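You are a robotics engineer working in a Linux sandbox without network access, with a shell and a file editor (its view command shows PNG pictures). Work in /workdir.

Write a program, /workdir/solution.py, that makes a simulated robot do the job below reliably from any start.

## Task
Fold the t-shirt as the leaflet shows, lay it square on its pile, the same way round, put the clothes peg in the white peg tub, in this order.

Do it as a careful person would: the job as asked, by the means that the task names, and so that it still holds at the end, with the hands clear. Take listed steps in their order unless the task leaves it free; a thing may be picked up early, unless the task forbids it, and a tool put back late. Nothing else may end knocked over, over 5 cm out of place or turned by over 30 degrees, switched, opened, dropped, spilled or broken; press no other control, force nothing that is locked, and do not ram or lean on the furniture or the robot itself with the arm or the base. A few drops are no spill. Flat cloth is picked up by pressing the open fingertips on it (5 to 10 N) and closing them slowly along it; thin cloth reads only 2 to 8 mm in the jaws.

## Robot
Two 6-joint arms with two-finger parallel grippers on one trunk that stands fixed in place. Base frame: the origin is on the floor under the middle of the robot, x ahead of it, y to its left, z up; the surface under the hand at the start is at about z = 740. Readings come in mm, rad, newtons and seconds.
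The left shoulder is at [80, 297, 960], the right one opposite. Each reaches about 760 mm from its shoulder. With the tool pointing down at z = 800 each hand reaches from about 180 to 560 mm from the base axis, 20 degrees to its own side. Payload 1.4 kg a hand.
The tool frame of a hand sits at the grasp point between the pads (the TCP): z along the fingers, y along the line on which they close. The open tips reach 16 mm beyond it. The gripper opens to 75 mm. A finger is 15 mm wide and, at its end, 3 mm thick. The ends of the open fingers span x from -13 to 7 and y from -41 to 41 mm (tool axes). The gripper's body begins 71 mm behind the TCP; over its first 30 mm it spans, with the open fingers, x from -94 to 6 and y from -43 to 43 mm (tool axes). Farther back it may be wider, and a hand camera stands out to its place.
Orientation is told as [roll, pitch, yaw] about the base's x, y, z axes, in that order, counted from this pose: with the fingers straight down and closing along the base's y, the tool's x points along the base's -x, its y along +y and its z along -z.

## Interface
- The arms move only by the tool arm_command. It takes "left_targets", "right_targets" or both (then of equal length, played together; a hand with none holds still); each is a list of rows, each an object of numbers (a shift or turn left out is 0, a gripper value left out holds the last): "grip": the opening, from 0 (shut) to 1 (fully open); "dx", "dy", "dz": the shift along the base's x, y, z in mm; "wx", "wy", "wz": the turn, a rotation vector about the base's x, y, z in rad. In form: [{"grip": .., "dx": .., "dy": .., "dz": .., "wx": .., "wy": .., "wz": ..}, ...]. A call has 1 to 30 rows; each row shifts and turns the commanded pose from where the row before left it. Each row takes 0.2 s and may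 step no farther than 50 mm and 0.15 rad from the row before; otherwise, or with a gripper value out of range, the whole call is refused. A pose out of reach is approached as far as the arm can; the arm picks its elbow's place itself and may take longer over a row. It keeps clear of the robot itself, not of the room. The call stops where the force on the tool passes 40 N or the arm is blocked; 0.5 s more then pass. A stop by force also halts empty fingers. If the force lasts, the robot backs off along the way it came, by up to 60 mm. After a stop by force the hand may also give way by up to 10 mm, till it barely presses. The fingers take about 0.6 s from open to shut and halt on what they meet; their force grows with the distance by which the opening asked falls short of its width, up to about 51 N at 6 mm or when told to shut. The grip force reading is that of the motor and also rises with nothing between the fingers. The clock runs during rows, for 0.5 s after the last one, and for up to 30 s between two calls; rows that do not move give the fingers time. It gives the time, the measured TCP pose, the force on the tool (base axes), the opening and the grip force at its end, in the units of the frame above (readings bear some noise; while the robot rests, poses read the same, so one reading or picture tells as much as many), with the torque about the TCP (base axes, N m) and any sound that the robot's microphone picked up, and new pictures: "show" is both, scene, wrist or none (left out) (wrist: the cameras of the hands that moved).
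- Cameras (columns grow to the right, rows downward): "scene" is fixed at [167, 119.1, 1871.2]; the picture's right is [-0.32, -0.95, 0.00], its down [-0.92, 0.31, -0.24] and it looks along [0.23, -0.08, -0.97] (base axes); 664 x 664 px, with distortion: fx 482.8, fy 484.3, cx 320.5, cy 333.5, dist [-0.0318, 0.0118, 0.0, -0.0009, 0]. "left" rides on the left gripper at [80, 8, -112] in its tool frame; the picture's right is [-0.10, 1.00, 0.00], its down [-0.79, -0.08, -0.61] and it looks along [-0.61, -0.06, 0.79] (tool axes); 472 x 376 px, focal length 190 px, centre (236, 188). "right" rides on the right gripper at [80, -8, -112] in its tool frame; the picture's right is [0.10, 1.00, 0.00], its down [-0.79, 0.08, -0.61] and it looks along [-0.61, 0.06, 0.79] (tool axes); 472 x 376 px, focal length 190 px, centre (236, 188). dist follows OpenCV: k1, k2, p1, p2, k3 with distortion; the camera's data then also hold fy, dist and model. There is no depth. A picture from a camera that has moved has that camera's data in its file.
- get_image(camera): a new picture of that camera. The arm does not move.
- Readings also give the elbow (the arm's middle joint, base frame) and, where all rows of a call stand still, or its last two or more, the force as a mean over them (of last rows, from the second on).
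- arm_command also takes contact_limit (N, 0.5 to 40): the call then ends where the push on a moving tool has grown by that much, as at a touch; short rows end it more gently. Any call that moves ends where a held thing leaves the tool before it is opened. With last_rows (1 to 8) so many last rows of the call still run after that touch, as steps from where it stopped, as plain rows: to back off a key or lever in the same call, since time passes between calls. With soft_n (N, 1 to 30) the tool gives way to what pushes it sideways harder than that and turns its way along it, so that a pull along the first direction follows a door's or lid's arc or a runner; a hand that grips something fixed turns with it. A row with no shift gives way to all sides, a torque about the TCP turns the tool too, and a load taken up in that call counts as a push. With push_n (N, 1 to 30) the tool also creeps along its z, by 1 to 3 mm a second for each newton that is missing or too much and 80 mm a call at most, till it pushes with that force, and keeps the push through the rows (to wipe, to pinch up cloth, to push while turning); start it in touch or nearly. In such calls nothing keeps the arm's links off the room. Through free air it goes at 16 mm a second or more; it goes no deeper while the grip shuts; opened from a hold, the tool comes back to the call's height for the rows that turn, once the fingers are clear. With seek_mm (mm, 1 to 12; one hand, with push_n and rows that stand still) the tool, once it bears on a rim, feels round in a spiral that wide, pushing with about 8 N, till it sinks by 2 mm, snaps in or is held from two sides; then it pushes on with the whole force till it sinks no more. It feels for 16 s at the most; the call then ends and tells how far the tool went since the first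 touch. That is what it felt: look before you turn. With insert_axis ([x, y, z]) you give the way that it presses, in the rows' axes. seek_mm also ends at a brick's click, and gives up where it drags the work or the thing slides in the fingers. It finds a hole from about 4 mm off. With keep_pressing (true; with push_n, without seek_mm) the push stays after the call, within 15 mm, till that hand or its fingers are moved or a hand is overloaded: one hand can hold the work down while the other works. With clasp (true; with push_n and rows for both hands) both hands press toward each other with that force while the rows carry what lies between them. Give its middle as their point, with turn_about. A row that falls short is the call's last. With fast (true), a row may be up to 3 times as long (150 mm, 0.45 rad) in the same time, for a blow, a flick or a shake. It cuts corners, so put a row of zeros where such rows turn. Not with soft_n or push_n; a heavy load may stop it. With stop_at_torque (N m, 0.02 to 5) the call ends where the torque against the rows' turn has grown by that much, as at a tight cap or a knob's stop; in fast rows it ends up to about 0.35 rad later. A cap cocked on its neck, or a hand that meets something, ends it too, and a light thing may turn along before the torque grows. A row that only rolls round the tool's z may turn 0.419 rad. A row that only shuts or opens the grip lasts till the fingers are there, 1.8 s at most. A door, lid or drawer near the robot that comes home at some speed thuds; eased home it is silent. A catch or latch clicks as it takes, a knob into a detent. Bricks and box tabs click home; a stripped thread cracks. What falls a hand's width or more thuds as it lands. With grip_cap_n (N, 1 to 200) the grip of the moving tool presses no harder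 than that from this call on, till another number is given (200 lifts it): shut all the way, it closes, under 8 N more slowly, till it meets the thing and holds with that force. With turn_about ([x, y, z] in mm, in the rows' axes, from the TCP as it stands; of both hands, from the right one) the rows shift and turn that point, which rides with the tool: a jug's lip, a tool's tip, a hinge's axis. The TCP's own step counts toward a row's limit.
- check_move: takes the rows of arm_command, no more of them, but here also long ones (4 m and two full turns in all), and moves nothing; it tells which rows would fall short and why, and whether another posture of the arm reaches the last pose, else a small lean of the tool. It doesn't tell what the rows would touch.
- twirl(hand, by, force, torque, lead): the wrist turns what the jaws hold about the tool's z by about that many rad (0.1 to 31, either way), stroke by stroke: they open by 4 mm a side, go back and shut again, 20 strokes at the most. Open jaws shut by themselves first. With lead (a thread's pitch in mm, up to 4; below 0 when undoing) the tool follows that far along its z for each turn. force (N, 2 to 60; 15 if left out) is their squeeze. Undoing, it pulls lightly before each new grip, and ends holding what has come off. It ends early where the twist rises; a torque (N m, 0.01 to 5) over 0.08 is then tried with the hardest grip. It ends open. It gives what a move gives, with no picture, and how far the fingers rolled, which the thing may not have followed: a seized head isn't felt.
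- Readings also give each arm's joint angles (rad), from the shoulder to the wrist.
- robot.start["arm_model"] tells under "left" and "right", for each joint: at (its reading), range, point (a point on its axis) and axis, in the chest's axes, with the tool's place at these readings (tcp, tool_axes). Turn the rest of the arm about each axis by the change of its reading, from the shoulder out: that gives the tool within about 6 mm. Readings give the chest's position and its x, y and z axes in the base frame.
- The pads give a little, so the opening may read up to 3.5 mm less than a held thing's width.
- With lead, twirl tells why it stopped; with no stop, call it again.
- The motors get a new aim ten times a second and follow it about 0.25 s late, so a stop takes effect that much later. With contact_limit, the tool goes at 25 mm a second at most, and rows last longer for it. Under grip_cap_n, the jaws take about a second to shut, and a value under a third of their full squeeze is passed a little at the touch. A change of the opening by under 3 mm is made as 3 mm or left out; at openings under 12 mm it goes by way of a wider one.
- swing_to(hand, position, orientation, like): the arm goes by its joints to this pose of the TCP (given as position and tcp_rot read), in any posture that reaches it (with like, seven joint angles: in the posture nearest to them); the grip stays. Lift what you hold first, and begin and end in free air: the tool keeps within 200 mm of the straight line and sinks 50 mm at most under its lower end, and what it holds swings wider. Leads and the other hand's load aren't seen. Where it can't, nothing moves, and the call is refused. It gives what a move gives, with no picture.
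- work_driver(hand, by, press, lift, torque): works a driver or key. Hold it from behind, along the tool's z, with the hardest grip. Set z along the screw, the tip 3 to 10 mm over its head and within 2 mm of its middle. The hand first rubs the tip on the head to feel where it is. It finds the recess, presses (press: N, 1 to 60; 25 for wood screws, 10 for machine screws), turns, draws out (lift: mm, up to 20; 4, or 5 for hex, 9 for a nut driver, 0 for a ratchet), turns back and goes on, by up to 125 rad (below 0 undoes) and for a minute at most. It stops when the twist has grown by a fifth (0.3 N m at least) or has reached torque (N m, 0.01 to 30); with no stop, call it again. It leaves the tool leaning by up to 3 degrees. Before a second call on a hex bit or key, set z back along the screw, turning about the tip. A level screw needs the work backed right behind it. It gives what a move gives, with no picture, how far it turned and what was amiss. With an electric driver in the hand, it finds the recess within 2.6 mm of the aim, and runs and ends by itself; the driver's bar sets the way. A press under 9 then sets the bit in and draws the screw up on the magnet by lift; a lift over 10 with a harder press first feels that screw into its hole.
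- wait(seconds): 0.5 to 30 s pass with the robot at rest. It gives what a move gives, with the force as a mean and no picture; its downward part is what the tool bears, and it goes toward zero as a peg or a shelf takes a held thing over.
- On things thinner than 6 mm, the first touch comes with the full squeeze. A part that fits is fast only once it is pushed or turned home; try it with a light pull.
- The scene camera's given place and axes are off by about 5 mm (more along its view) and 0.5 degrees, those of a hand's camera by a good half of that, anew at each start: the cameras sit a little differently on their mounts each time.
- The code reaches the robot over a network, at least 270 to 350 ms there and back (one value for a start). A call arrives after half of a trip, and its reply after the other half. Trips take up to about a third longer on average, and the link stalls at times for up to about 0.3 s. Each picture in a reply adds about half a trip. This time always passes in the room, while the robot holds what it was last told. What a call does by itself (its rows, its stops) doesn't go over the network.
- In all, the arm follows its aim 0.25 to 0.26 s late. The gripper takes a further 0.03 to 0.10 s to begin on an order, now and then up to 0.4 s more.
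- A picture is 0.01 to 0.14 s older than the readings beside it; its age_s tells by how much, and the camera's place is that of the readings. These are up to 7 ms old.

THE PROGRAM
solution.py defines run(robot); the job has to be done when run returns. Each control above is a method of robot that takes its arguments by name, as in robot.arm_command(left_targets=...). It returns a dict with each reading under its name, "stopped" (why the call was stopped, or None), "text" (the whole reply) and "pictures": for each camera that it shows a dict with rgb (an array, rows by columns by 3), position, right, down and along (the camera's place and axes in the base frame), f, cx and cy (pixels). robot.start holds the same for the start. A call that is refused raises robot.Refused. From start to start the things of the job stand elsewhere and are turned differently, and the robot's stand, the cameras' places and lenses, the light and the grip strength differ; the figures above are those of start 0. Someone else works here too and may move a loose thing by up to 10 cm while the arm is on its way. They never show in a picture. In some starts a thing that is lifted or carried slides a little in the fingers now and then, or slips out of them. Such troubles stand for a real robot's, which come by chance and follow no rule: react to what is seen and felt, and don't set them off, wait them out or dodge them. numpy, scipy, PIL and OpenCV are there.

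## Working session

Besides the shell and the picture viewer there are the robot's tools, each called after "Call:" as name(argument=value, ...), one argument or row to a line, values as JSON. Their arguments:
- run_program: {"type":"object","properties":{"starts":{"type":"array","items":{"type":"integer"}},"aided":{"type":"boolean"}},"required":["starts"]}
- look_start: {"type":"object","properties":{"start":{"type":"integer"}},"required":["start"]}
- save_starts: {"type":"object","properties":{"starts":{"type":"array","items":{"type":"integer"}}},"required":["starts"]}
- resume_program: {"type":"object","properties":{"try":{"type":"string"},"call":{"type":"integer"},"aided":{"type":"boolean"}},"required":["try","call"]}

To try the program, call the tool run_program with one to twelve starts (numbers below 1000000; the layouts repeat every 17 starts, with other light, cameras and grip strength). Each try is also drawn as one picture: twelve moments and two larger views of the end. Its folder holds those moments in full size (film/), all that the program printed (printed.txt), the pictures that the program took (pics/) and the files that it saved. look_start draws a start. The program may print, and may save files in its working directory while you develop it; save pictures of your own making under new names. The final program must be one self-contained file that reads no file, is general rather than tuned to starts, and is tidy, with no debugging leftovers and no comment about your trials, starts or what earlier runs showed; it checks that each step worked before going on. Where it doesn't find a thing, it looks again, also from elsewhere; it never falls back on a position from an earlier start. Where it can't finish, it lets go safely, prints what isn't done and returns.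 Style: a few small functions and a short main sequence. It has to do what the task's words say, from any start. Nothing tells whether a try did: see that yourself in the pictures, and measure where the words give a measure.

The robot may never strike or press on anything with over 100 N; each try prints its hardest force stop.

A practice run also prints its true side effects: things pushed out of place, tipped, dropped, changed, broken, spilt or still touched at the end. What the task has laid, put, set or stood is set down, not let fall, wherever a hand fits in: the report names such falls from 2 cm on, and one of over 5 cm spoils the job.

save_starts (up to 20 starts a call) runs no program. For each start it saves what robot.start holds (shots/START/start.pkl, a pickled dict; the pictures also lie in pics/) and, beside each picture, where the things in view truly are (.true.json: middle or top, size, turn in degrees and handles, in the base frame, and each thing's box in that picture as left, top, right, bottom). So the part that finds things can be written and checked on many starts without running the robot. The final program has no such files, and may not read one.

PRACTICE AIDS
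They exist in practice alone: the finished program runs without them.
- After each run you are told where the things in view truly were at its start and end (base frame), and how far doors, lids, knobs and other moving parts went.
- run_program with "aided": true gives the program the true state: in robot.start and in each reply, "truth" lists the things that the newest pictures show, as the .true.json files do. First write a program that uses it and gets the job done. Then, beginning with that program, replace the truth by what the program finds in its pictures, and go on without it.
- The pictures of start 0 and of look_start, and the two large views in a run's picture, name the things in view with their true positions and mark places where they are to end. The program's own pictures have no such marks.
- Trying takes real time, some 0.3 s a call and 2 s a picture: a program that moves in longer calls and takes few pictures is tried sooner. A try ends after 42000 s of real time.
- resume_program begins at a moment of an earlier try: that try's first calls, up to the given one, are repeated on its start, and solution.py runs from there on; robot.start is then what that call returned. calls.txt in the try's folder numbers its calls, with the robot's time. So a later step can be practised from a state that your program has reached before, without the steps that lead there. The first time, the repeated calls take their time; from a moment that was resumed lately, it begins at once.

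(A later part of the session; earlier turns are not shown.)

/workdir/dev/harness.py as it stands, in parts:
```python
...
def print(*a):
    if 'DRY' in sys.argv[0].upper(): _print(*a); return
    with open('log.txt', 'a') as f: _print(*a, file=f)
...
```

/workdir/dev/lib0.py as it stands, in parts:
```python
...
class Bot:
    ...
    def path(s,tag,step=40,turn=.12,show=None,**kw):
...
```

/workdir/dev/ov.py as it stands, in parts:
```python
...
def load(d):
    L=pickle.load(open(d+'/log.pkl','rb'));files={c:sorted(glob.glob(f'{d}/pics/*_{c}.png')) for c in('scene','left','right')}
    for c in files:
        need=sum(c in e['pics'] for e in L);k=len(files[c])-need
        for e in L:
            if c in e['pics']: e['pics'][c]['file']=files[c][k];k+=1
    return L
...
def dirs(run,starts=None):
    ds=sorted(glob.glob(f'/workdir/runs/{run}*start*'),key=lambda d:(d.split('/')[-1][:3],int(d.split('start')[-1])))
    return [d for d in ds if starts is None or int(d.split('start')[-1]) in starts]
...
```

```bash
cd /workdir; cat dev/lib4.py; cat dev/x4.py
```

```text
SLEEVE = np.array([(293, 183), (277, 219), (376, 281), (386, 271), (420, 214)], float)
NECK = np.r_[[(474, 100)], HALF_SHIRT[8:], HALF_SHIRT[-2:7:-1] * [1, -1], [(474, -100)]]
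BOX = np.array([(-1, -1), (-1, 1), (1, 1), (1, -1)]) * [121.0, 104]
PILE = 781.0
def tell(body):
    t = true_shirt(body.reply); print('   truth', t and [np.array(t[k]).astype(int).tolist() for k in ('corners', 'top_z', 'neck') if k in t])
def park(body, frame, tag=''):
    body.travel({a: rest_goal(a) for a in body.arms}, 900, show='scene', settle=True)
    note('shirt', (frame.origin, frame.heading)); note('tag', tag); tell(body)
def aside(body, arm):
    if np.linalg.norm(arm.tip - rest_goal(arm).tip) > 30: body.travel({arm: rest_goal(arm)}, 900)
def flip(body, arm, shirt, fold, place, out, cloth, cloth_out, bite, peak, least, rake, lift=0):
    s = arm.side
    aside(body, body.right if s > 0 else body.left)
    inner = np.array(cloth) - bite * np.array(cloth_out)
    end = at(shirt.world((inner[0], s * (2 * fold + 8) - inner[1])), TABLE + 12 + lift)
    h0, h1 = bearing(out) - s * 90, shirt.heading - (bearing(cloth_out) - s * 90)
    t1 = arm.tilt_for([end + at(-s * shirt.axes[1] * 30, 10)], h1, least)
    t0 = arm.tilt_for([at(place, CLOTH), at(place, CLOTH + 60)], h0, max(least, t1 - 20))
    t1 = max(t1, t0 - 10)
    print('   flip', place, round(h0), t0, '->', end, round(h1), t1)
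    pinch(body, {arm: (place, out, hand_axes(h0, t0))}, bite)
    if arm.width < 0.8:
        body.move({arm: [Goal(arm.goal.tip + 5 * UP, grip=.3), Goal(arm.goal.tip + 60 * UP)]}); return False
    body.move({arm: arch(arm, end, hand_axes(h1, t1), peak * abs(abs(inner[1]) - fold))}, step=40, settle=True)
    let_go(body, {arm: -s * shirt.axes[1]}, rake, 26 if lift else 30, 15 if lift else 12)
    return True
def fold_side(body, arm, shirt, fold):
    u, bite1, cuff, bite2, peak, lift, rake = 60, 36, 35, 35, .8, 6, 25; s = arm.side
    for k in range(3):
        if flip(body, arm, shirt, fold, shirt.world((u, s * (182 + 2 * k))), s * shirt.axes[1], (u, s * 182), (0, s), bite1 + 4 * k, .7, -25, rake): break
    for k in range(3):
        views = look(body, {arm: (at(shirt.world((330, s * 225)), 910), 0, -5)})
        poly = SLEEVE if s > 0 else (SLEEVE * [1, -1])[::-1]
        guess = Frame(Frame(shirt.world((305, s * 225)), shirt.heading + s * 10).world((-340, -s * 245)), shirt.heading + s * 10)
        sleeve, seen = refit(guess, poly, outline_of(views))
        print('   sleeve', shirt.local(sleeve.world((376, s * 281))), round(sleeve.heading - shirt.heading), seen); note('sleeve', (sleeve.origin, sleeve.heading))
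        cout = unit(122) * [1, s]; cpt = np.array([376, s * 281]) - cuff * unit(32) * [1, s]
        if flip(body, arm, shirt, fold, sleeve.world(cpt), cout @ sleeve.axes, cpt, cout, bite2 + 4 * k, peak, 0, rake, lift * (s < 0)): break
def see_strip(body, shirt):
    return look_at(body, shirt, 90, tilt=-12) + look_at(body, shirt, 330)
def slide(body, strip, by):
    aims = {}
    for a in body.arms:
        p = at(strip.world((40, a.side * 78)), TABLE + 5); h = -a.side * 35
        aims[a] = Goal(p, hand_axes(h, a.tilt_for([p + at(by, 0), p + 60 * UP], h, 20)), 0.25)
    hover(body, aims, TABLE + 18)
    body.move({a: [g, Goal(push=4), Goal(push=4), Goal(g.tip + at(by, 0), push=4), Goal(push=4), Goal(g.tip + at(by, 15)), Goal(g.tip + at(by, 55))] for a, g in aims.items()}, step=18)
def fold_hem(body, strip, size, inset, bite, lean, apart, land, rake):
    hem = Frame(strip.world((-size[0] / 2, 0)), strip.heading)
    hands = {a: a.side * (size[1] / 2 - inset) for a in body.arms}
    ax = lambda a, fr, roll=0: hand_axes(fr.heading - a.side * 90, 30, a.side * roll)
    body.travel({a: Goal(at(hem.world((90, v + a.side * 25)), 890), ax(a, hem)) for a, v in hands.items()})
    todo = dict(hands)
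    for k in range(3):
        pinch(body, {a: (hem.world((0, v)), -hem.axes[0], ax(a, hem, lean)) for a, v in todo.items()}, bite + 5 * k, TABLE + 2, 8 + k, 5 + 2 * k)
        body.move({a: [Goal(a.goal.tip + 10 * UP), Goal()] for a in todo})
        todo = {a: v for a, v in todo.items() if a.width < 2.2}
        if not todo or k == 2: break
        print('   hem again', [a.name for a in todo])
        let_go(body, {a: -hem.axes[0] for a in todo}, 0, 30, 14)
    hands = {a: v + a.side * apart for a, v in hands.items()}
    back = 200 - hem.origin[0]; stage(body, hem, 74, 324)
    body.move({a: [Goal(at(hem.world((u, v)), TABLE + z), ax(a, hem, r)) for u, z, r in
                   ((bite, 60, lean), (back + 35, 170, 8), (back, 240, 15), (back + 90, 215, 8), (back + 180, 150, 0))] for a, v in hands.items()}, step=38, show='both', settle=True)
    tell(body); t = true_shirt(body.reply)
    outline = outline_of([v for v in body.views() if v.arm])
    neck, seen = max((refit(Frame(hem.world((-d, 0)), hem.heading), NECK, outline) for d in (90, 130, 170, 210, 250)), key=lambda r: r[1])
    tn = CONV(t['neck']) if 'neck' in t else neck.world((484, 0))
    print('   neck', neck.world((484, 0)), neck.heading, seen, 'true', tn)
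    if np.linalg.norm(neck.world((484, 0)) - tn) > 15: neck = Frame(tn - 484 * hem.axes[0], hem.heading); print('   USED TRUTH')
    mid = hem.local(neck.world((490, 0))); top = Frame(neck.world((490, 0)), hem.heading + np.degrees(mid[1] / 400))
    ends = {a: at(top.world((land - 490, v)), TABLE + 24) for a, v in hands.items()}
    rolls = {a: next((r for r in range(-15, 45, 5) if a.reaches(ends[a] + at(top.axes[0] * 35, 10), ax(a, top, r))), 45) for a in hands}
    print('   ends', list(ends.values()), list(rolls.values()))
    body.move({a: [Goal(ends[a] + at(-top.axes[0] * 35, 50), ax(a, top, rolls[a])), Goal(ends[a])] for a in hands}, step=26, show='wrist', settle=True)
    let_go(body, {a: top.axes[0] for a in hands}, rake)
    stage(body, top, -242, 0)
    return Frame(top.world((-120, 0)), top.heading)
def see_pack(body, pack, spread=15):
    views = look_at(body, pack, -70, tilt=-12) + look_at(body, pack, 40, tilt=-8)
    guess, score = spot(views, BOX, pack.heading + np.arange(-spread, spread + 1, 5), pack.origin[0] + np.array([-110, 110]), pack.origin[1] + np.array([-110, 110]), TABLE + 8)
    pack, size, seen = fit_box(guess, (240, 208), outline_of(views, 18))
    print('   pack', pack.origin, round(pack.heading, 1), size, seen, round(score, 2)); note('pack', (pack.origin, pack.heading, size)); tell(body)
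    return pack, size
def side_axes(arm, heading, alpha, rho, spin=-90):
    return hand_axes(heading - arm.side * (90 - alpha), rho) @ turn([0, 0, np.radians(arm.side * spin)])
def scoop(body, pack, size, u, alphas, rho, opening=68, depth=38, push=1.0, lift=0):
    """Slide a finger of each hand under a side edge of the pack, and shut."""
    aims, ends = {}, {}; rise = (opening / 2 + 3) * np.sin(np.radians(rho)); behind = (opening / 2 + 3) * np.cos(np.radians(rho))
    for a, alpha in alphas.items():
        way = unit(pack.heading - a.side * (90 - alpha)); c, s = unit(alpha)
        ends[a] = pack.world((u, a.side * (size[1] / 2 - depth)))
        aims[a] = Goal(at(ends[a] - way * ((depth + 13 + 8 * abs(s)) / c - behind), TABLE + rise + lift), side_axes(a, pack.heading, alpha, rho), opening / 75)
    hover(body, aims, TABLE + rise + lift + 6)
    body.move({a: [g, Goal(push=2), Goal(push=4), Goal(push=4)] for a, g in aims.items()}, step=12)
    levels = {a: a.tip[2] for a in aims}; print('   level', [round(z - TABLE - rise, 1) for z in levels.values()])
    body.move({a: [Goal(at(g.tip, levels[a]), push=push), Goal(at(ends[a], levels[a]), push=push), Goal(push=push)] for a, g in aims.items()}, step=12, show='wrist')
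    body.move({a: [Goal(at(ends[a], levels[a] - k * (rise - 22)), None, (1 - k) * opening / 75) for k in (.3, .6, 1)] + [Goal()] * 3 for a in aims}, show='wrist')
def unhand(body, ways, opening=38):
    body.move({a: [Goal(grip=opening / 150), Goal(grip=opening / 75), Goal(), Goal(a.goal.tip + at(25 * w, 3)), Goal(a.goal.tip + at(58 * w, 12)), Goal(a.goal.tip + at(66 * w, 80))] for a, w in ways.items()}, step=22)
def turn_over(body, pack, size, cy, rho, apart, depth, back, lift=0):
    u = size[0] / 2 - back; span = size[0] - back
    scoop(body, pack, size, u, {a: 0 for a in body.arms}, rho, depth=depth, lift=lift)
    half = size[1] / 2 - depth + apart; end = Frame((305, cy + np.clip(20 - cy, -35, 40)), 0)
    mid = Frame((pack.world((u, 0)) + end.world((span + 12, 0))) / 2, pack.heading / 2)
    def goal(a, fr, u, z, alpha, rho, spin): return Goal(at(fr.world((u, a.side * half)), TABLE + z + lift * (z < 100)), side_axes(a, fr.heading, alpha, rho, spin))
    body.move({a: [goal(a, pack, u, 34, 0, rho, -90), goal(a, pack, u + 5, 100, 5, 62, -65), goal(a, mid, 0, 175, 12, 68, -35), goal(a, end, span + 15, span + 38, 20, 70, -5)] for a in body.arms}, step=38, show='both')
    tell(body)
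    body.move({a: [goal(a, end, *p) for p in ((span - 25, span - 5, 22, 66, 20), (110, 142, 22, 58, 50), (45, 78, 20, 52, 72), (10, 38, 18, 48, 88), (0, 26, 18, 48, 90))] for a in body.arms}, step=34, show='both', settle=True)
    print('   q', [np.degrees(a.q) for a in body.arms])
    unhand(body, {a: unit(a.side * 100) for a in body.arms})
    stage(body, end, -back, span)
    return Frame(end.world((u, 0)), 0)
def shove(body, arm, pack, place, target, level, push=4.0, opening=75, across=False, step=18):
    """Press on the pack at a place and take it along till it lies at the target."""
    aside(body, body.right if arm is body.left else body.left)
    angle = target.heading - pack.heading; start = at(pack.world(place), level + 8); finish = at(target.world(place), level + 8)
    middle = bearing((start + finish)[:2] / 2 - arm.base) if across is None else (pack.heading + target.heading) / 2 + (0 if across else 90)
    aim = Goal(start, hand_axes(middle - angle / 2, 0), opening / 75)
    hover(body, {arm: aim}, level + 28)
    way = [Goal(start + k * (finish - start), hand_axes(middle + (k - .5) * angle, 0), None, push) for k in (.25, .5, .75, 1)]
    body.move({arm: [aim, Goal(push=push / 2), Goal(push=push)]}, step=14)
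    body.move({arm: way + [Goal(push=push)]}, step=step, show='both')
    body.move({arm: [Goal(finish + 12 * UP), Goal(finish + 90 * UP)]}, step=25)
def carry(body, pack, size, pile, alphas, rho, apart, depth, back, lift=0):
    L, R = body.arms; u = size[0] / 2 - back; span = size[0] - back; half = size[1] / 2 - depth + apart
    scoop(body, pack, size, u, alphas, rho, depth=depth, lift=lift)
    for short in range(0, 200, 5):
        end = Frame(pile.world((0, -short)), pile.heading)
        if R.reaches(at(end.world((u + 4, -half)), PILE + 24), side_axes(R, end.heading, alphas[R], 64), 0.68): break
    print('   short', short)
    def goal(a, fr, u, z, k, spin):
        low, high = np.array([alphas[a], rho if fr is pack or a is L else 64]), np.array((68, 40) if a is L else (20, 66))
        return Goal(at(fr.world((u, a.side * half)), z + lift * (z < 860)), side_axes(a, fr.heading, *(low + k * (high - low)), spin))
    top = PILE + span + 42; near = u - span
    body.move({a: [goal(a, pack, u, TABLE + 34, 0, -90), goal(a, pack, u - 25, TABLE + 110, 0, -72), goal(a, pack, u - 95, TABLE + 215, 0, -54), goal(a, pack, u - 125, top - 8, .2, -45)] for a in body.arms}, step=38, show='both')
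    tell(body)
    body.move({a: [goal(a, end, near + 70, top, 1, -34), goal(a, end, near + 10, top - 8, 1, -32), Goal()] for a in body.arms}, step=34, show='both')
    print('   q', [np.degrees(a.q) for a in body.arms])
    body.move({a: [goal(a, end, near + du, PILE + z, *p) for du, z, *p in ((30, span - 2, 1, -36), (span - 110, 140, .6, -55), (span - 45, 76, .2, -78), (span - 8, 36, 0, -90), (span + 2, 24, 0, -90))] for a in body.arms}, step=30, show='both', settle=True)
    print('   q', [np.degrees(a.q) for a in body.arms]); tell(body)
    unhand(body, {a: -unit(end.heading - a.side * (90 - alphas[a])) for a in body.arms})
    return end, short
#          hem: inset, bite, lean, apart, land, rake | scoop: rho, apart, depth, back | spin: angle, push | left alpha
VAR = {0: ((24, 28, 7, 4, 466, 35), (57, 4, 38, 40), (180, 4), 42),
       1: ((24, 28, 7, 8, 474, 35), (62, 4, 38, 40), (-180, 4), 33),
       2: ((30, 28, 7, 8, 466, 45), (52, 4, 38, 40), (180, 6), 42),
       3: ((24, 32, 7, 4, 470, 45), (57, 7, 38, 46), (-180, 6), 42),
       5: ((30, 32, 7, 4, 462, 35), (62, 7, 42, 40), (180, 2.5), 42),
       6: ((24, 24, 7, 4, 474, 25), (57, 2, 34, 40), (-180, 2.5), 42),
       7: ((24, 28, 4, 8, 466, 25), (57, 4, 38, 34), (180, 4), 33),
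       8: ((36, 28, 7, 8, 466, 35), (52, 7, 42, 46), (-180, 4), 33),
       9: ((18, 28, 7, 4, 470, 35), (62, 2, 34, 46), (180, 6), 20),
       10: ((30, 24, 7, 8, 474, 35), (57, 4, 42, 34), (-180, 4), 42),
       11: ((24, 32, 4, 8, 466, 45), (62, 4, 38, 40), (180, 4), 33),
       12: ((30, 28, 10, 4, 470, 25), (52, 4, 34, 40), (-180, 6), 20)}
PILES = {0: (339, 411, 2), 1: (363, 326, 14), 2: (323, 381, -10), 3: (375, 496, -2), 4: (363, 389, 7), 5: (316, 416, -3), 6: (309, 500, 2), 7: (374, 308, 1), 8: (383, 349, 2),
         9: (369, 339, 6), 10: (319, 402, 4), 11: (378, 400, 2), 12: (360, 295, 8), 13: (378, 459, -2), 14: (333, 454, 9), 15: (316, 404, -7), 16: (359, 338, 7)}
def see_pile(body, pile, S0, tag):
    L = body.left; aside(body, body.right)
    for u, v, h in ((-20, 0, 0), (90, 0, 0), (20, 60, -40)):
        look(body, {L: (at(pile.world((u, v)), 990), h, -8)})
    body.travel({L: Goal(np.array([300., 20, 1000]), hand_axes(-45, 0))}, 950, show='scene', settle=True)
    note('pile', (pile.origin, pile.heading)); note('tag', tag); tell(body)
    c = np.array([CONV(p) for p in true_shirt(body.reply)['corners']]); m = c.mean(0); l = pile.local(c) - pile.local(m)
    along = (np.sign(l[:, :1]) * (c - m)).sum(0); side = (np.sign(l[:, 1:]) * (c - m)).sum(0)
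    got = Frame(m, (bearing(along) + bearing(side) - 90) / 2); print('   on pile', pile.local(m), round(got.heading - pile.heading, 1), pile.local(c).ravel())
    return got
def run(robot):
    global CONV
    V = VAR[which(robot)]; print('variant', which(robot), V)
    body = Body(robot); L, R = body.arms
    shirt, matched = survey(body); S0 = shirt
    t0 = true_shirt(robot.start); T = Frame((t0['own_corners'][0][0], t0['neck'][1]), 0)
    CONV = lambda p: S0.world(T.local(p))
    print('shirt', shirt.origin, shirt.heading, matched)
    P = PILES[which(robot)]; pile = Frame(CONV(P[:2]), P[2] + S0.heading)
    note('shirt0', (S0.origin, S0.heading))
    fold_side(body, L, shirt, 103)
    views = see_strip(body, shirt); outline = outline_of(views, 12)
    shirt, seen = refit(shirt, SHIRT[len(HALF_SHIRT) - 5:], outline_of(views))
    P = shirt.local(outline[0]); k = (outline[1] @ shirt.axes[1] > .8) & (np.abs(P[:, 1] - 104) < 35)
    edge = [np.median(P[k & (np.abs(P[:, 0] - u) < 40), 1]) for u in (50, 150, 250, 350, 430)]
    print('refit', shirt.origin, shirt.heading, seen, 'left edge', np.array(edge))
    fold_side(body, R, shirt, float(np.clip(np.nan_to_num(207 - np.median(edge), nan=103), 96, 110)))
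    stage(body, shirt, 0, 484)
    strip, size, seen = fit_box(Frame(shirt.world((243, 0)), shirt.heading), (486, 208), outline_of(see_strip(body, shirt), 16))
    print('strip', strip.origin, strip.heading, size, seen); note('strip', (strip.origin, strip.heading, size))
    short = 247 - min(strip.world((-size[0] / 2, v))[0] for v in (-70, 70))
    if short > 3:
        slide(body, strip, np.array([short + 8, -15]))
        stage(body, shirt, short, 484 + short)
        views = look_at(body, strip, -130 + short, tilt=-12) + look_at(body, strip, 30 + short)
        strip, size, seen = fit_box(Frame(strip.origin + (short, -10), strip.heading), size, outline_of(views, 16))
        print('strip', strip.origin, strip.heading, size, seen); note('strip', (strip.origin, strip.heading, size))
    park(body, S0, 'strip')
    pack = fold_hem(body, strip, size, *V[0])
    pack, size = see_pack(body, pack); park(body, S0, 'hem')
    pack = turn_over(body, pack, size, S0.origin[1], *V[1])
    pack, size = see_pack(body, pack); park(body, S0, 'turn')
    angle, push = V[2]; arm = L if pack.origin[1] > -10 else R
    target = Frame((385, pack.origin[1]), 0)
    shove(body, arm, Frame(pack.origin, pack.heading - angle), (0, 0), target, TABLE, push, across=None, step=42)
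    stage(body, target, -120, 120)
    pack, size = see_pack(body, target, 45); park(body, S0, 'spin')
    if abs(pack.heading) > 10:
        shove(body, arm, pack, (0, 0), target, TABLE, push, across=None, step=30)
        pack, size = see_pack(body, target, 25)
    goal = Frame(pile.world((-6, 0)), pile.heading)
    end, short = carry(body, pack, size, goal, {L: V[3], R: 33}, *V[1])
    got = see_pile(body, pile, S0, 'laid')
    for k in range(2):
        off = pile.local(got.origin)
        if np.linalg.norm(off) < 6 and abs(got.heading - pile.heading) < 3: break
        place = -np.clip(off, -45, 45) * (np.abs(off) > 20) @ pile.axes @ got.axes.T
        shove(body, L, got, place, pile, PILE, min(push, 4), across=abs(off[0]) > abs(off[1]))
        got = see_pile(body, pile, S0, 'slid')
```

```bash
cd /workdir; cat dev/harness.py; cat dev/dr.sh; cat dev/st.py; cat dev/wp.py; ls runs; python dev/wp.py 012 2>&1 | tail -3
```

```text
# ================================================================ DEV HARNESS
import pickle, time, sys
np.set_printoptions(precision=1, suppress=True, linewidth=170)
LOG = []
_print = print
def print(*a):
    if 'DRY' in sys.argv[0].upper(): _print(*a); return
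    with open('log.txt', 'a') as f: _print(*a, file=f)
_move = Body.move
def _logged(self, ways, step=36.0, show='none', settle=False, **options):
    who = sys._getframe(1).f_code.co_name
    ok = _move(self, ways, step, show, settle, **options)
    r = self.reply
    LOG.append(dict(who=who, ok=ok, t=r['t'], T=time.time(), moved=[a.name for a in ways],
                    arms={a.name: dict(q=a.q, order=a.order, aim=a.aim, lag=a.lag, slack=a.slack, tip=a.tip, axes=a.axes, goal=tuple(a.goal), error=a.error) for a in self.arms},
                    scene_error=self.scene_error, rep={k: v for k, v in r.items() if k != 'pictures'},
                    pics={c: {k: v for k, v in p.items() if k != 'rgb'} for c, p in r['pictures'].items()}))
    for a in ways:
        print(f"{len(LOG):3d} {who[:9]:9s} t={r['t']:.1f} T={time.time()%1e5:.0f} {a.name[0]} tip", a.tip, 'miss', a.tip - a.goal.tip, 'F', r[a.name + '_contact_force'], 'w', a.width, a.squeeze, '' if ok else 'NOT OK')
    odd = [l for l in r['text'].split('\n') if any(w in l for w in ('stopped', 'reach', 'leant', 'sound', 'struck', 'thud'))]
    if odd: print('    !!', ' | '.join(odd)[:400])
    pickle.dump(LOG, open('log.pkl', 'wb'))
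    return ok
Body.move = _logged
def note(k, v):
    LOG[-1].setdefault('notes', {})[k] = v; pickle.dump(LOG, open('log.pkl', 'wb'))
def true_shirt(reply):
    return ([t for t in reply.get('truth', []) if 'club' in t['name']] or [t for e in LOG[::-1] for t in e['rep'].get('truth', []) if 'club' in t['name']] or [None])[0]
def which(robot):
    p = np.array(robot.start['pictures']['scene']['position'])
    return min(CAMS, key=lambda k: np.abs(CAMS[k] - p).sum())
def stage(body, frame, u0, u1, w=104):
    if type(body.robot).__name__ == 'Fake':
        body.robot.paint([frame.world([(u0, -w), (u1, -w), (u1, w), (u0, w)])])
        true_shirt(body.robot.start)['neck'] = list(frame.world((u1, 0)))
#!/bin/bash
python /workdir/dev/dry.py "$@" 2>&1 | awk '/==|!!!|short|   q|REFUSED|Error|Trace|pack|strip|File|not done/{print;next} {split($0,a,"miss \\[");split(a[2],b,"]");n=split(b[1],c," ");m=0;for(i=1;i<=n;i++){v=c[i]<0?-c[i]:c[i];if(v>m)m=v}; if(m>6&&$2!="pinch"&&$2!="scoop"&&$2!="shove")print}' | cut -c1-170
"st.py RUN tags cols scale [starts]: top-down scene views at the parks with these tags"
import sys;sys.path.insert(0,'/workdir/dev')
from ov import *
run,tags,cols,s=sys.argv[1],sys.argv[2].split(','),int(sys.argv[3]),float(sys.argv[4]);ims=[]
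for tag in tags:
  for d in dirs(run,eval(sys.argv[5]) if len(sys.argv)>5 else None):
    L=load(d);E=[e for e in L if e.get('notes',{}).get('tag')==tag]
    if not E: ims.append(np.zeros_like(ims[-1]));continue
    e=E[-1];b=body_at(d,e);v=[v for v in b.views() if v.arm is None][0];n=e['notes']
    t=[t for x in L[:L.index(e)+1] for t in x['rep'].get('truth',[]) if 'club' in t['name']][-1] if 0 else None
    if 'pile' in n: fr,z=Frame(*n['pile']),797
    else:
        P=[x['notes']['pack'] for x in L[:[id(x) for x in L].index(id(e))+1] if 'pack' in x.get('notes',{})]
        fr,z=Frame(P[-1][0],0),752
    im=top(v,fr,(-190,190),(-170,170),s,z=z,raw=b.reply['pictures']['scene']['rgb'])
    cv2.rectangle(im,(int((170-107)*s),int((190-122)*s)),(int((170+107)*s),int((190+122)*s)),(0,0,255),1)
    cv2.putText(im,d.split('start')[-1]+' '+tag,(3,14),0,.5,(0,0,255),1);ims.append(im)
sheet(ims,cols)
"wp.py RUN starts which cols scale: top-down wrist views at the n-th measuring of the pack"
import sys;sys.path.insert(0,'/workdir/dev')
from ov import *
run,starts,ns,cols,s=sys.argv[1],eval(sys.argv[2]),eval(sys.argv[3]),int(sys.argv[4]),float(sys.argv[5]);ims=[]
for n in ns:
  for d in dirs(run,starts):
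    L=load(d);I=[i for i,e in enumerate(L) if 'pack' in e.get('notes',{})];i=I[min(n,len(I)-1)];o,h,size=L[i]['notes']['pack'];fr=Frame(o,h)
    vs={v.arm.name:v for v in body_at(d,L[i]).views()};a,b=(top(vs[c],fr,(-150,160),(-135,135),s,z=755) for c in('left','right'))
    vs={v.arm.name:v for v in body_at(d,L[i-1]).views()};a2,b2=(top(vs[c],fr,(-150,160),(-135,135),s,z=755) for c in('left','right'))
    w=a.shape[1]//2;k=int(150*s);im=np.vstack([np.hstack([a[:k,:w],b[:k,w:]]),np.hstack([a2[k:,:w],b2[k:,w:]])])
    im=np.clip((im.astype(float)-20)*1.45,0,255).astype('u1')
    cv2.putText(im,f"{d.split('start')[-1]}:{n} {size[0]:.0f}x{size[1]:.0f} {h:.0f}",(3,14),0,.5,(0,0,255),1);ims.append(im)
sheet(ims,cols)
002_start4
003_start1
004_start0
004_start1
004_start2
004_start4
005_start0
005_start1
005_start10
005_start11
005_start12
005_start2
005_start3
005_start5
005_start6
005_start7
005_start8
005_start9
006_start0
006_start1
006_start10
006_start11
006_start12
006_start2
006_start3
006_start5
006_start6
006_start7
006_start8
006_start9
007_start0
007_start1
007_start10
007_start11
007_start12
007_start2
007_start3
007_start5
007_start6
007_start7
007_start8
007_start9
008_start0
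009_start11
010_start1
010_start12
010_start15
010_start3
010_start6
011_start6
012_start0
012_start1
012_start10
012_start11
012_start12
012_start2
012_start3
012_start5
012_start6
012_start7
012_start8
012_start9
    run,starts,ns,cols,s=sys.argv[1],eval(sys.argv[2]),eval(sys.argv[3]),int(sys.argv[4]),float(sys.argv[5]);ims=[]
                                          ~~~~~~~~^^^
IndexError: list index out of range
```

View /workdir/start0/pics/000_scene.png

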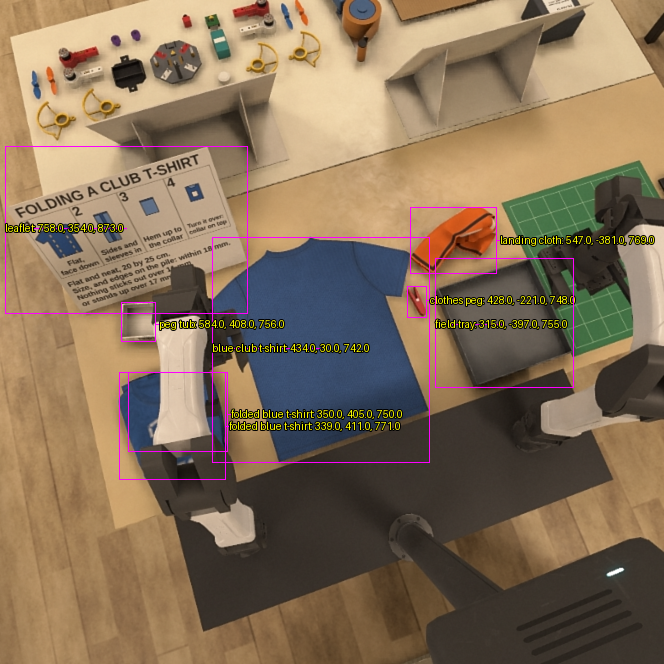

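```bash
cd /workdir; python dev/wp.py 012 "[0,1,2,3,5,6,7,8,9,10,11,12]" "[0,1]" 6 0.95; cp v/a.png v/b.png; python dev/st.py 012 laid 6 0.75
```

```text
(no output)
```

View /workdir/v/b.png

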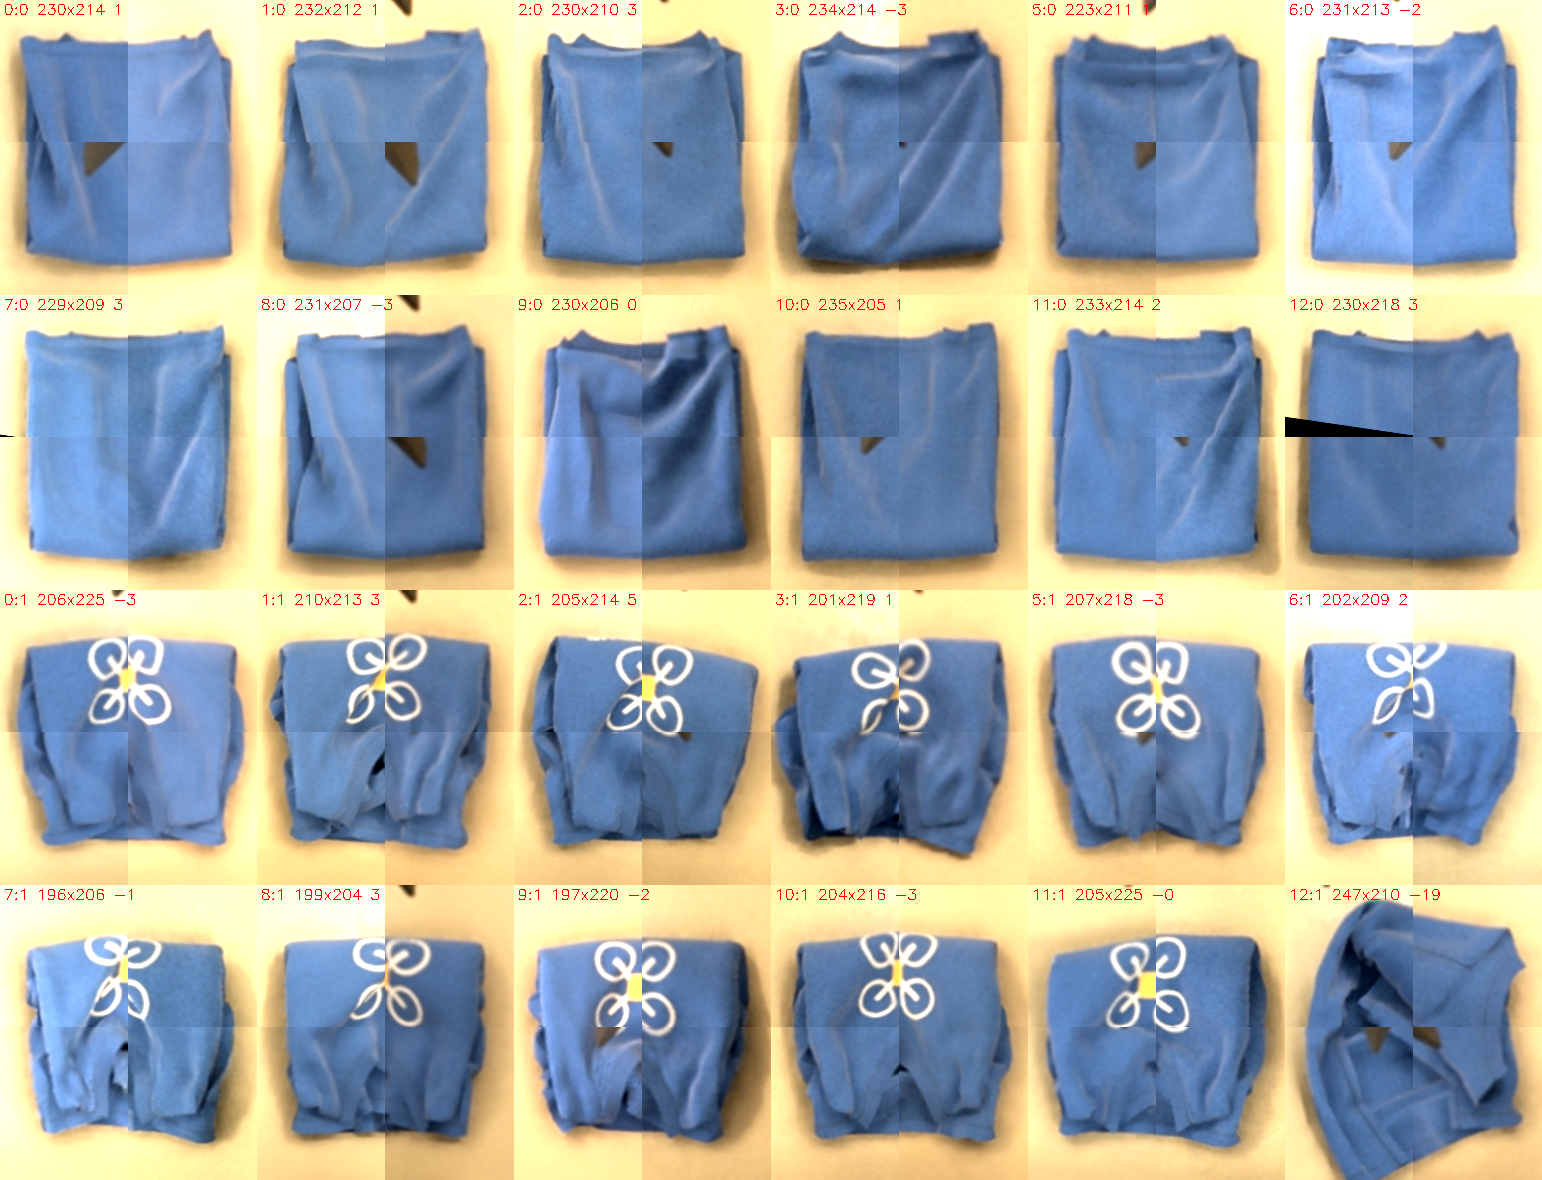

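View /workdir/v/a.png

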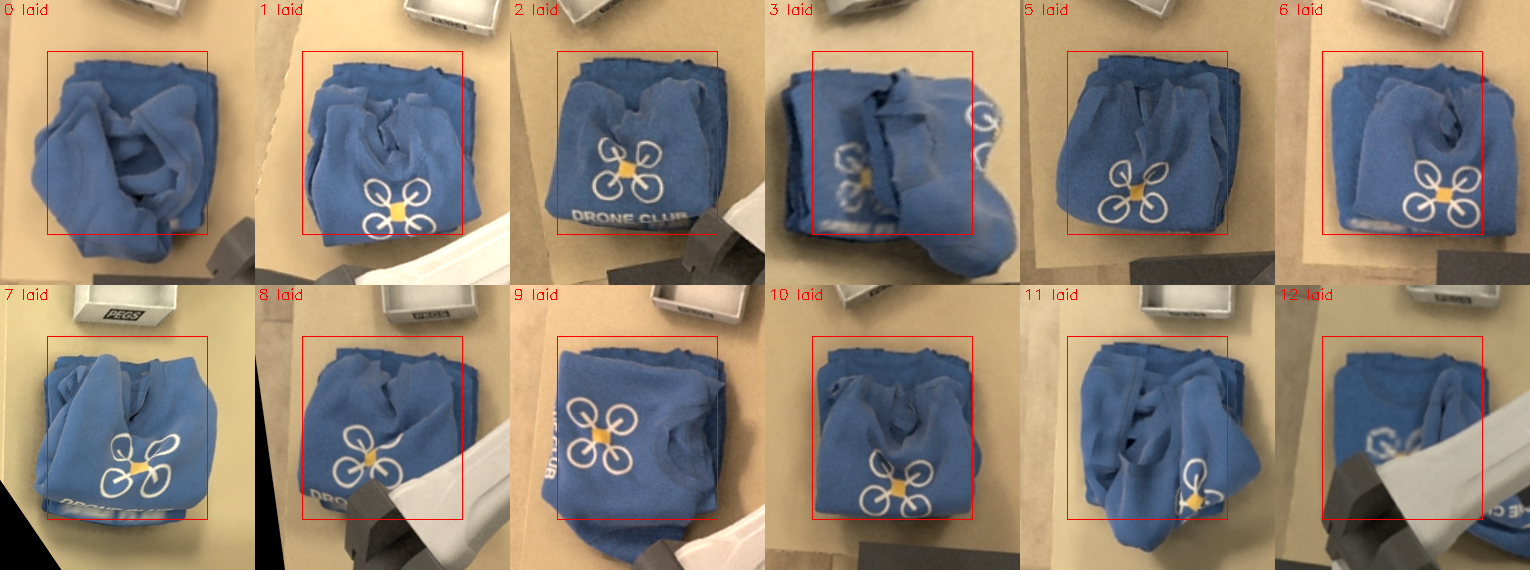

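```bash
cd /workdir; cat dev/ov.py; python - <<'E'
import sys;sys.path.insert(0,'/workdir/dev')
from ov import *
d=dirs('012',[7])[0];L=load(d)
for e in L:
    if e.get('notes',{}).get('tag') in('strip','hem'):
        for t in e['rep']['truth']:
            if 'shirt' in t['name']: print(t)
for d in dirs('012',None):
    L=load(d);out=[]
    for e in L:
        g=e.get('notes',{}).get('tag')
        if g in('strip','hem','turn','spin','laid'):
            t=[t for t in e['rep'].get('truth',[]) if 'club' in t['name']]
            if t:
                c=np.array(t[0]['corners'])[:,:2];s=np.linalg.norm(c-np.roll(c,1,0),axis=1)
                out.append(f"{g} {t[0]['top_z']:.0f} {s.astype(int).tolist()}")
    print(d[-7:],' | '.join(out))
E
```

```text
"ov.py RUN step cols scale [starts]: top-down scene views in the shirt frame, for each start of a round; step = index among scene pictures of parked arms"
import sys,glob,pickle,cv2,numpy as np
sys.path.insert(0,'/workdir/src');sys.path.insert(0,'/workdir/dev')
from a_core import *
import util
class Rb:pass
def load(d):
    L=pickle.load(open(d+'/log.pkl','rb'));files={c:sorted(glob.glob(f'{d}/pics/*_{c}.png')) for c in('scene','left','right')}
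    for c in files:
        need=sum(c in e['pics'] for e in L);k=len(files[c])-need
        for e in L:
            if c in e['pics']: e['pics'][c]['file']=files[c][k];k+=1
    return L
def body_at(d,e,last=None):
    i=int(d.split('start')[-1]);r=Rb();r.start=util.start(i if glob.glob(f'/workdir/shots/{i}') else i%17);b=Body(r);last=last or e
    for a in b.arms:a.error=last['arms'][a.name]['error'];a.read(e['rep'])
    b.scene_error=last['scene_error']
    b.reply=dict(e['rep'],pictures={c:dict(p,rgb=cv2.imread(p['file'])[:,:,::-1]) for c,p in e['pics'].items()})
    return b
def top(view,fr,us,vs,s,z=746,raw=None):
    g=grid(np.arange(us[1],us[0],-1/s),np.arange(vs[1],vs[0],-1/s),z);g[...,:2]=fr.world(g[...,:2])
    im=view.sample(view.rgb if raw is None else raw,g)[:,:,::-1]
    return np.clip((np.clip(im,0,255)/255)**.8*290,0,255).astype('u1').copy()
def sheet(ims,cols):
    while len(ims)%cols: ims.append(ims[0]*0)
    cv2.imwrite('/workdir/v/a.png',np.vstack([np.hstack(ims[i:i+cols]) for i in range(0,len(ims),cols)]))
def dirs(run,starts=None):
    ds=sorted(glob.glob(f'/workdir/runs/{run}*start*'),key=lambda d:(d.split('/')[-1][:3],int(d.split('start')[-1])))
    return [d for d in ds if starts is None or int(d.split('start')[-1]) in starts]
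if __name__=='__main__':
    run,steps,cols,s=sys.argv[1],[int(x) for x in sys.argv[2].split(',')],int(sys.argv[3]),float(sys.argv[4]);ims=[]
    vs=eval(sys.argv[6]) if len(sys.argv)>6 else (-220,220)
    for d in dirs(run,eval(sys.argv[5]) if len(sys.argv)>5 else None):
        L=load(d);E=[e for e in L if 'shirt' in e.get('notes',{})];fr=Frame(*E[0]['notes']['shirt'])
        for k in steps:
            e=E[min(k,len(E)-1)];b=body_at(d,e);v=[v for v in b.views() if v.arm is None][0]
            im=top(v,fr,(-30,520),vs,s,raw=b.reply['pictures']['scene']['rgb'])
            for y in(-104,104):
                for u in range(0,500,20):cv2.circle(im,(int((vs[1]-y)*s),int((520-u)*s)),1,(0,0,255),-1)
            cv2.putText(im,d.split('start')[-1]+':'+str(k),(3,18),0,.6,(0,0,255),2);ims.append(im)
    sheet(ims,cols)
{'name': 'blue club t-shirt', 'centre': [513.0, -132.0, 747.0], 'corners': [[715.0, -25.0, 750.0], [261.0, -31.0, 748.0], [261.0, -234.0, 743.0], [720.0, -230.0, 745.0]], 'top_z': 770.0, 'own_corners': [[270.0, -184.0, 747.0], [274.0, -100.0, 754.0], [626.0, -180.0, 755.0], [629.0, -76.0, 760.0]], 'lies_open': 0.54, 'neck': [727.0, -125.0, 742.0]}
{'name': 'folded blue t-shirt', 'centre': [374.0, 308.0, 771.0], 'size': [215.0, 244.0, 21.0], 'yaw': -89.0, 'tilt': 0, 'foot_top_z': [761.0, 781.0]}
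{'name': 'folded blue t-shirt', 'centre': [383.0, 301.0, 750.0], 'size': [215.0, 244.0, 21.0], 'yaw': -91.0, 'tilt': 0, 'foot_top_z': [738.0, 762.0]}
{'name': 'blue club t-shirt', 'centre': [422.0, -122.0, 751.0], 'corners': [[542.0, -9.0, 757.0], [313.0, -23.0, 760.0], [325.0, -225.0, 768.0], [554.0, -216.0, 767.0]], 'top_z': 783.0, 'own_corners': [[552.0, -168.0, 754.0], [547.0, -71.0, 745.0], [437.0, -174.0, 751.0], [444.0, -68.0, 750.0]], 'lies_open': 0.28, 'neck': [540.0, -119.0, 742.0]}
{'name': 'folded blue t-shirt', 'centre': [374.0, 308.0, 771.0], 'size': [215.0, 244.0, 21.0], 'yaw': -89.0, 'tilt': 0, 'foot_top_z': [761.0, 781.0]}
{'name': 'folded blue t-shirt', 'centre': [383.0, 301.0, 750.0], 'size': [215.0, 244.0, 21.0], 'yaw': -91.0, 'tilt': 0, 'foot_top_z': [738.0, 762.0]}
_start0 strip 769 [214, 454, 208, 454] | hem 788 [198, 219, 216, 234] | turn 789 [207, 187, 201, 216] | spin 787 [207, 216, 204, 182] | laid 837 [224, 118, 227, 166]
_start1 strip 767 [205, 449, 203, 460] | hem 777 [189, 226, 213, 237] | turn 787 [214, 200, 175, 210] | spin 785 [166, 222, 215, 197] | laid 835 [149, 210, 213, 172]
_start2 strip 771 [206, 447, 190, 460] | hem 781 [203, 225, 213, 214] | turn 789 [215, 211, 169, 179] | spin 790 [189, 214, 216, 164] | laid 840 [175, 209, 165, 188]
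_start3 strip 769 [201, 456, 197, 463] | hem 788 [221, 212, 205, 200] | turn 789 [186, 171, 216, 214] | spin 788 [175, 214, 213, 183] | laid 821 [155, 192, 195, 246]
_start5 strip 771 [211, 436, 188, 455] | hem 777 [206, 210, 212, 208] | turn 789 [208, 166, 198, 215] | spin 789 [206, 215, 210, 147] | laid 835 [174, 211, 208, 171]
_start6 strip 768 [200, 452, 204, 462] | hem 783 [227, 214, 239, 177] | turn 792 [215, 202, 153, 201] | spin 789 [146, 201, 212, 205] | laid 835 [155, 179, 207, 187]
_start7 strip 770 [205, 454, 203, 459] | hem 783 [207, 229, 202, 229] | turn 793 [190, 175, 198, 204] | spin 794 [199, 199, 200, 167] | laid 834 [162, 204, 173, 164]
_start8 strip 770 [457, 182, 464, 201] | hem 783 [227, 203, 232, 175] | turn 790 [205, 197, 175, 200] | spin 788 [173, 209, 205, 193] | laid 835 [168, 205, 175, 171]
_start9 strip 768 [198, 463, 203, 458] | hem 781 [184, 222, 212, 228] | turn 786 [193, 166, 197, 214] | spin 784 [210, 206, 202, 163] | laid 820 [195, 189, 270, 215]
start10 strip 768 [200, 461, 197, 460] | hem 783 [196, 235, 205, 238] | turn 793 [199, 184, 206, 206] | spin 792 [175, 207, 204, 206] | laid 835 [182, 169, 206, 164]
start11 strip 766 [209, 449, 204, 462] | hem 775 [190, 231, 212, 231] | turn 791 [214, 182, 181, 211] | spin 786 [212, 211, 199, 172] | laid 837 [158, 272, 192, 166]
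start12 strip 771 [197, 450, 217, 461] | hem 777 [205, 226, 221, 226] | turn 793 [272, 188, 200, 174] | spin 800 [175, 197, 177, 273] | laid 838 [188, 197, 179, 219]
```

```bash
cd /workdir; cat dev/sq.py; python dev/sq.py 012 "[7,10,1]" scoop left,right 4 0.85 "slice(0,2)"
```

```text
"sq.py RUN starts who cams cols scale first last: wrist pictures, turned upright"
import sys;sys.path.insert(0,'/workdir/dev')
from ov import *
run,starts,who,cams,cols,s=sys.argv[1],eval(sys.argv[2]),sys.argv[3].split(','),sys.argv[4].split(','),int(sys.argv[5]),float(sys.argv[6]);sel=eval(sys.argv[7]) if len(sys.argv)>7 else slice(None)
ims=[]
for d in dirs(run,starts):
  L=load(d)
  for c in cams:
    for i,e in [(i,e) for i,e in enumerate(L) if e['who'] in who and c in e['pics']][sel]:
        im=cv2.imread(e['pics'][c]['file']);b=body_at(d,e);v=[v for v in b.views() if (v.arm.name if v.arm else 'scene')==c][0]
        if c=='scene':
            m=np.mean([e['arms'][a]['tip'] for a in e['moved']],0);p=v.pixels(m[None])[0];w=int(230*v.lens[0,0]/np.linalg.norm(v.place-m))
            im=cv2.getRectSubPix(im,(2*w,2*w),tuple(map(float,p)))
        else:
            p=v.pixels(v.arm.tip[None])[0]*.5+np.array([236,150])*.5;u=UP@v.axes;a=np.degrees(np.arctan2(u[0],-u[1]))
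            M=cv2.getRotationMatrix2D(tuple(map(float,p)),float(a),1);M[:,2]+=150-p;im=cv2.warpAffine(im,M,(300,300))
        im=cv2.resize(im,(int(300*s),)*2,interpolation=cv2.INTER_CUBIC);im=np.clip((im/255)**.8*290,0,255).astype('u1')
        cv2.putText(im,d.split('start')[-1]+':'+str(i+1)+c[0],(3,18),0,.6,(0,0,255),2);ims.append(im)
sheet(ims,cols)
```

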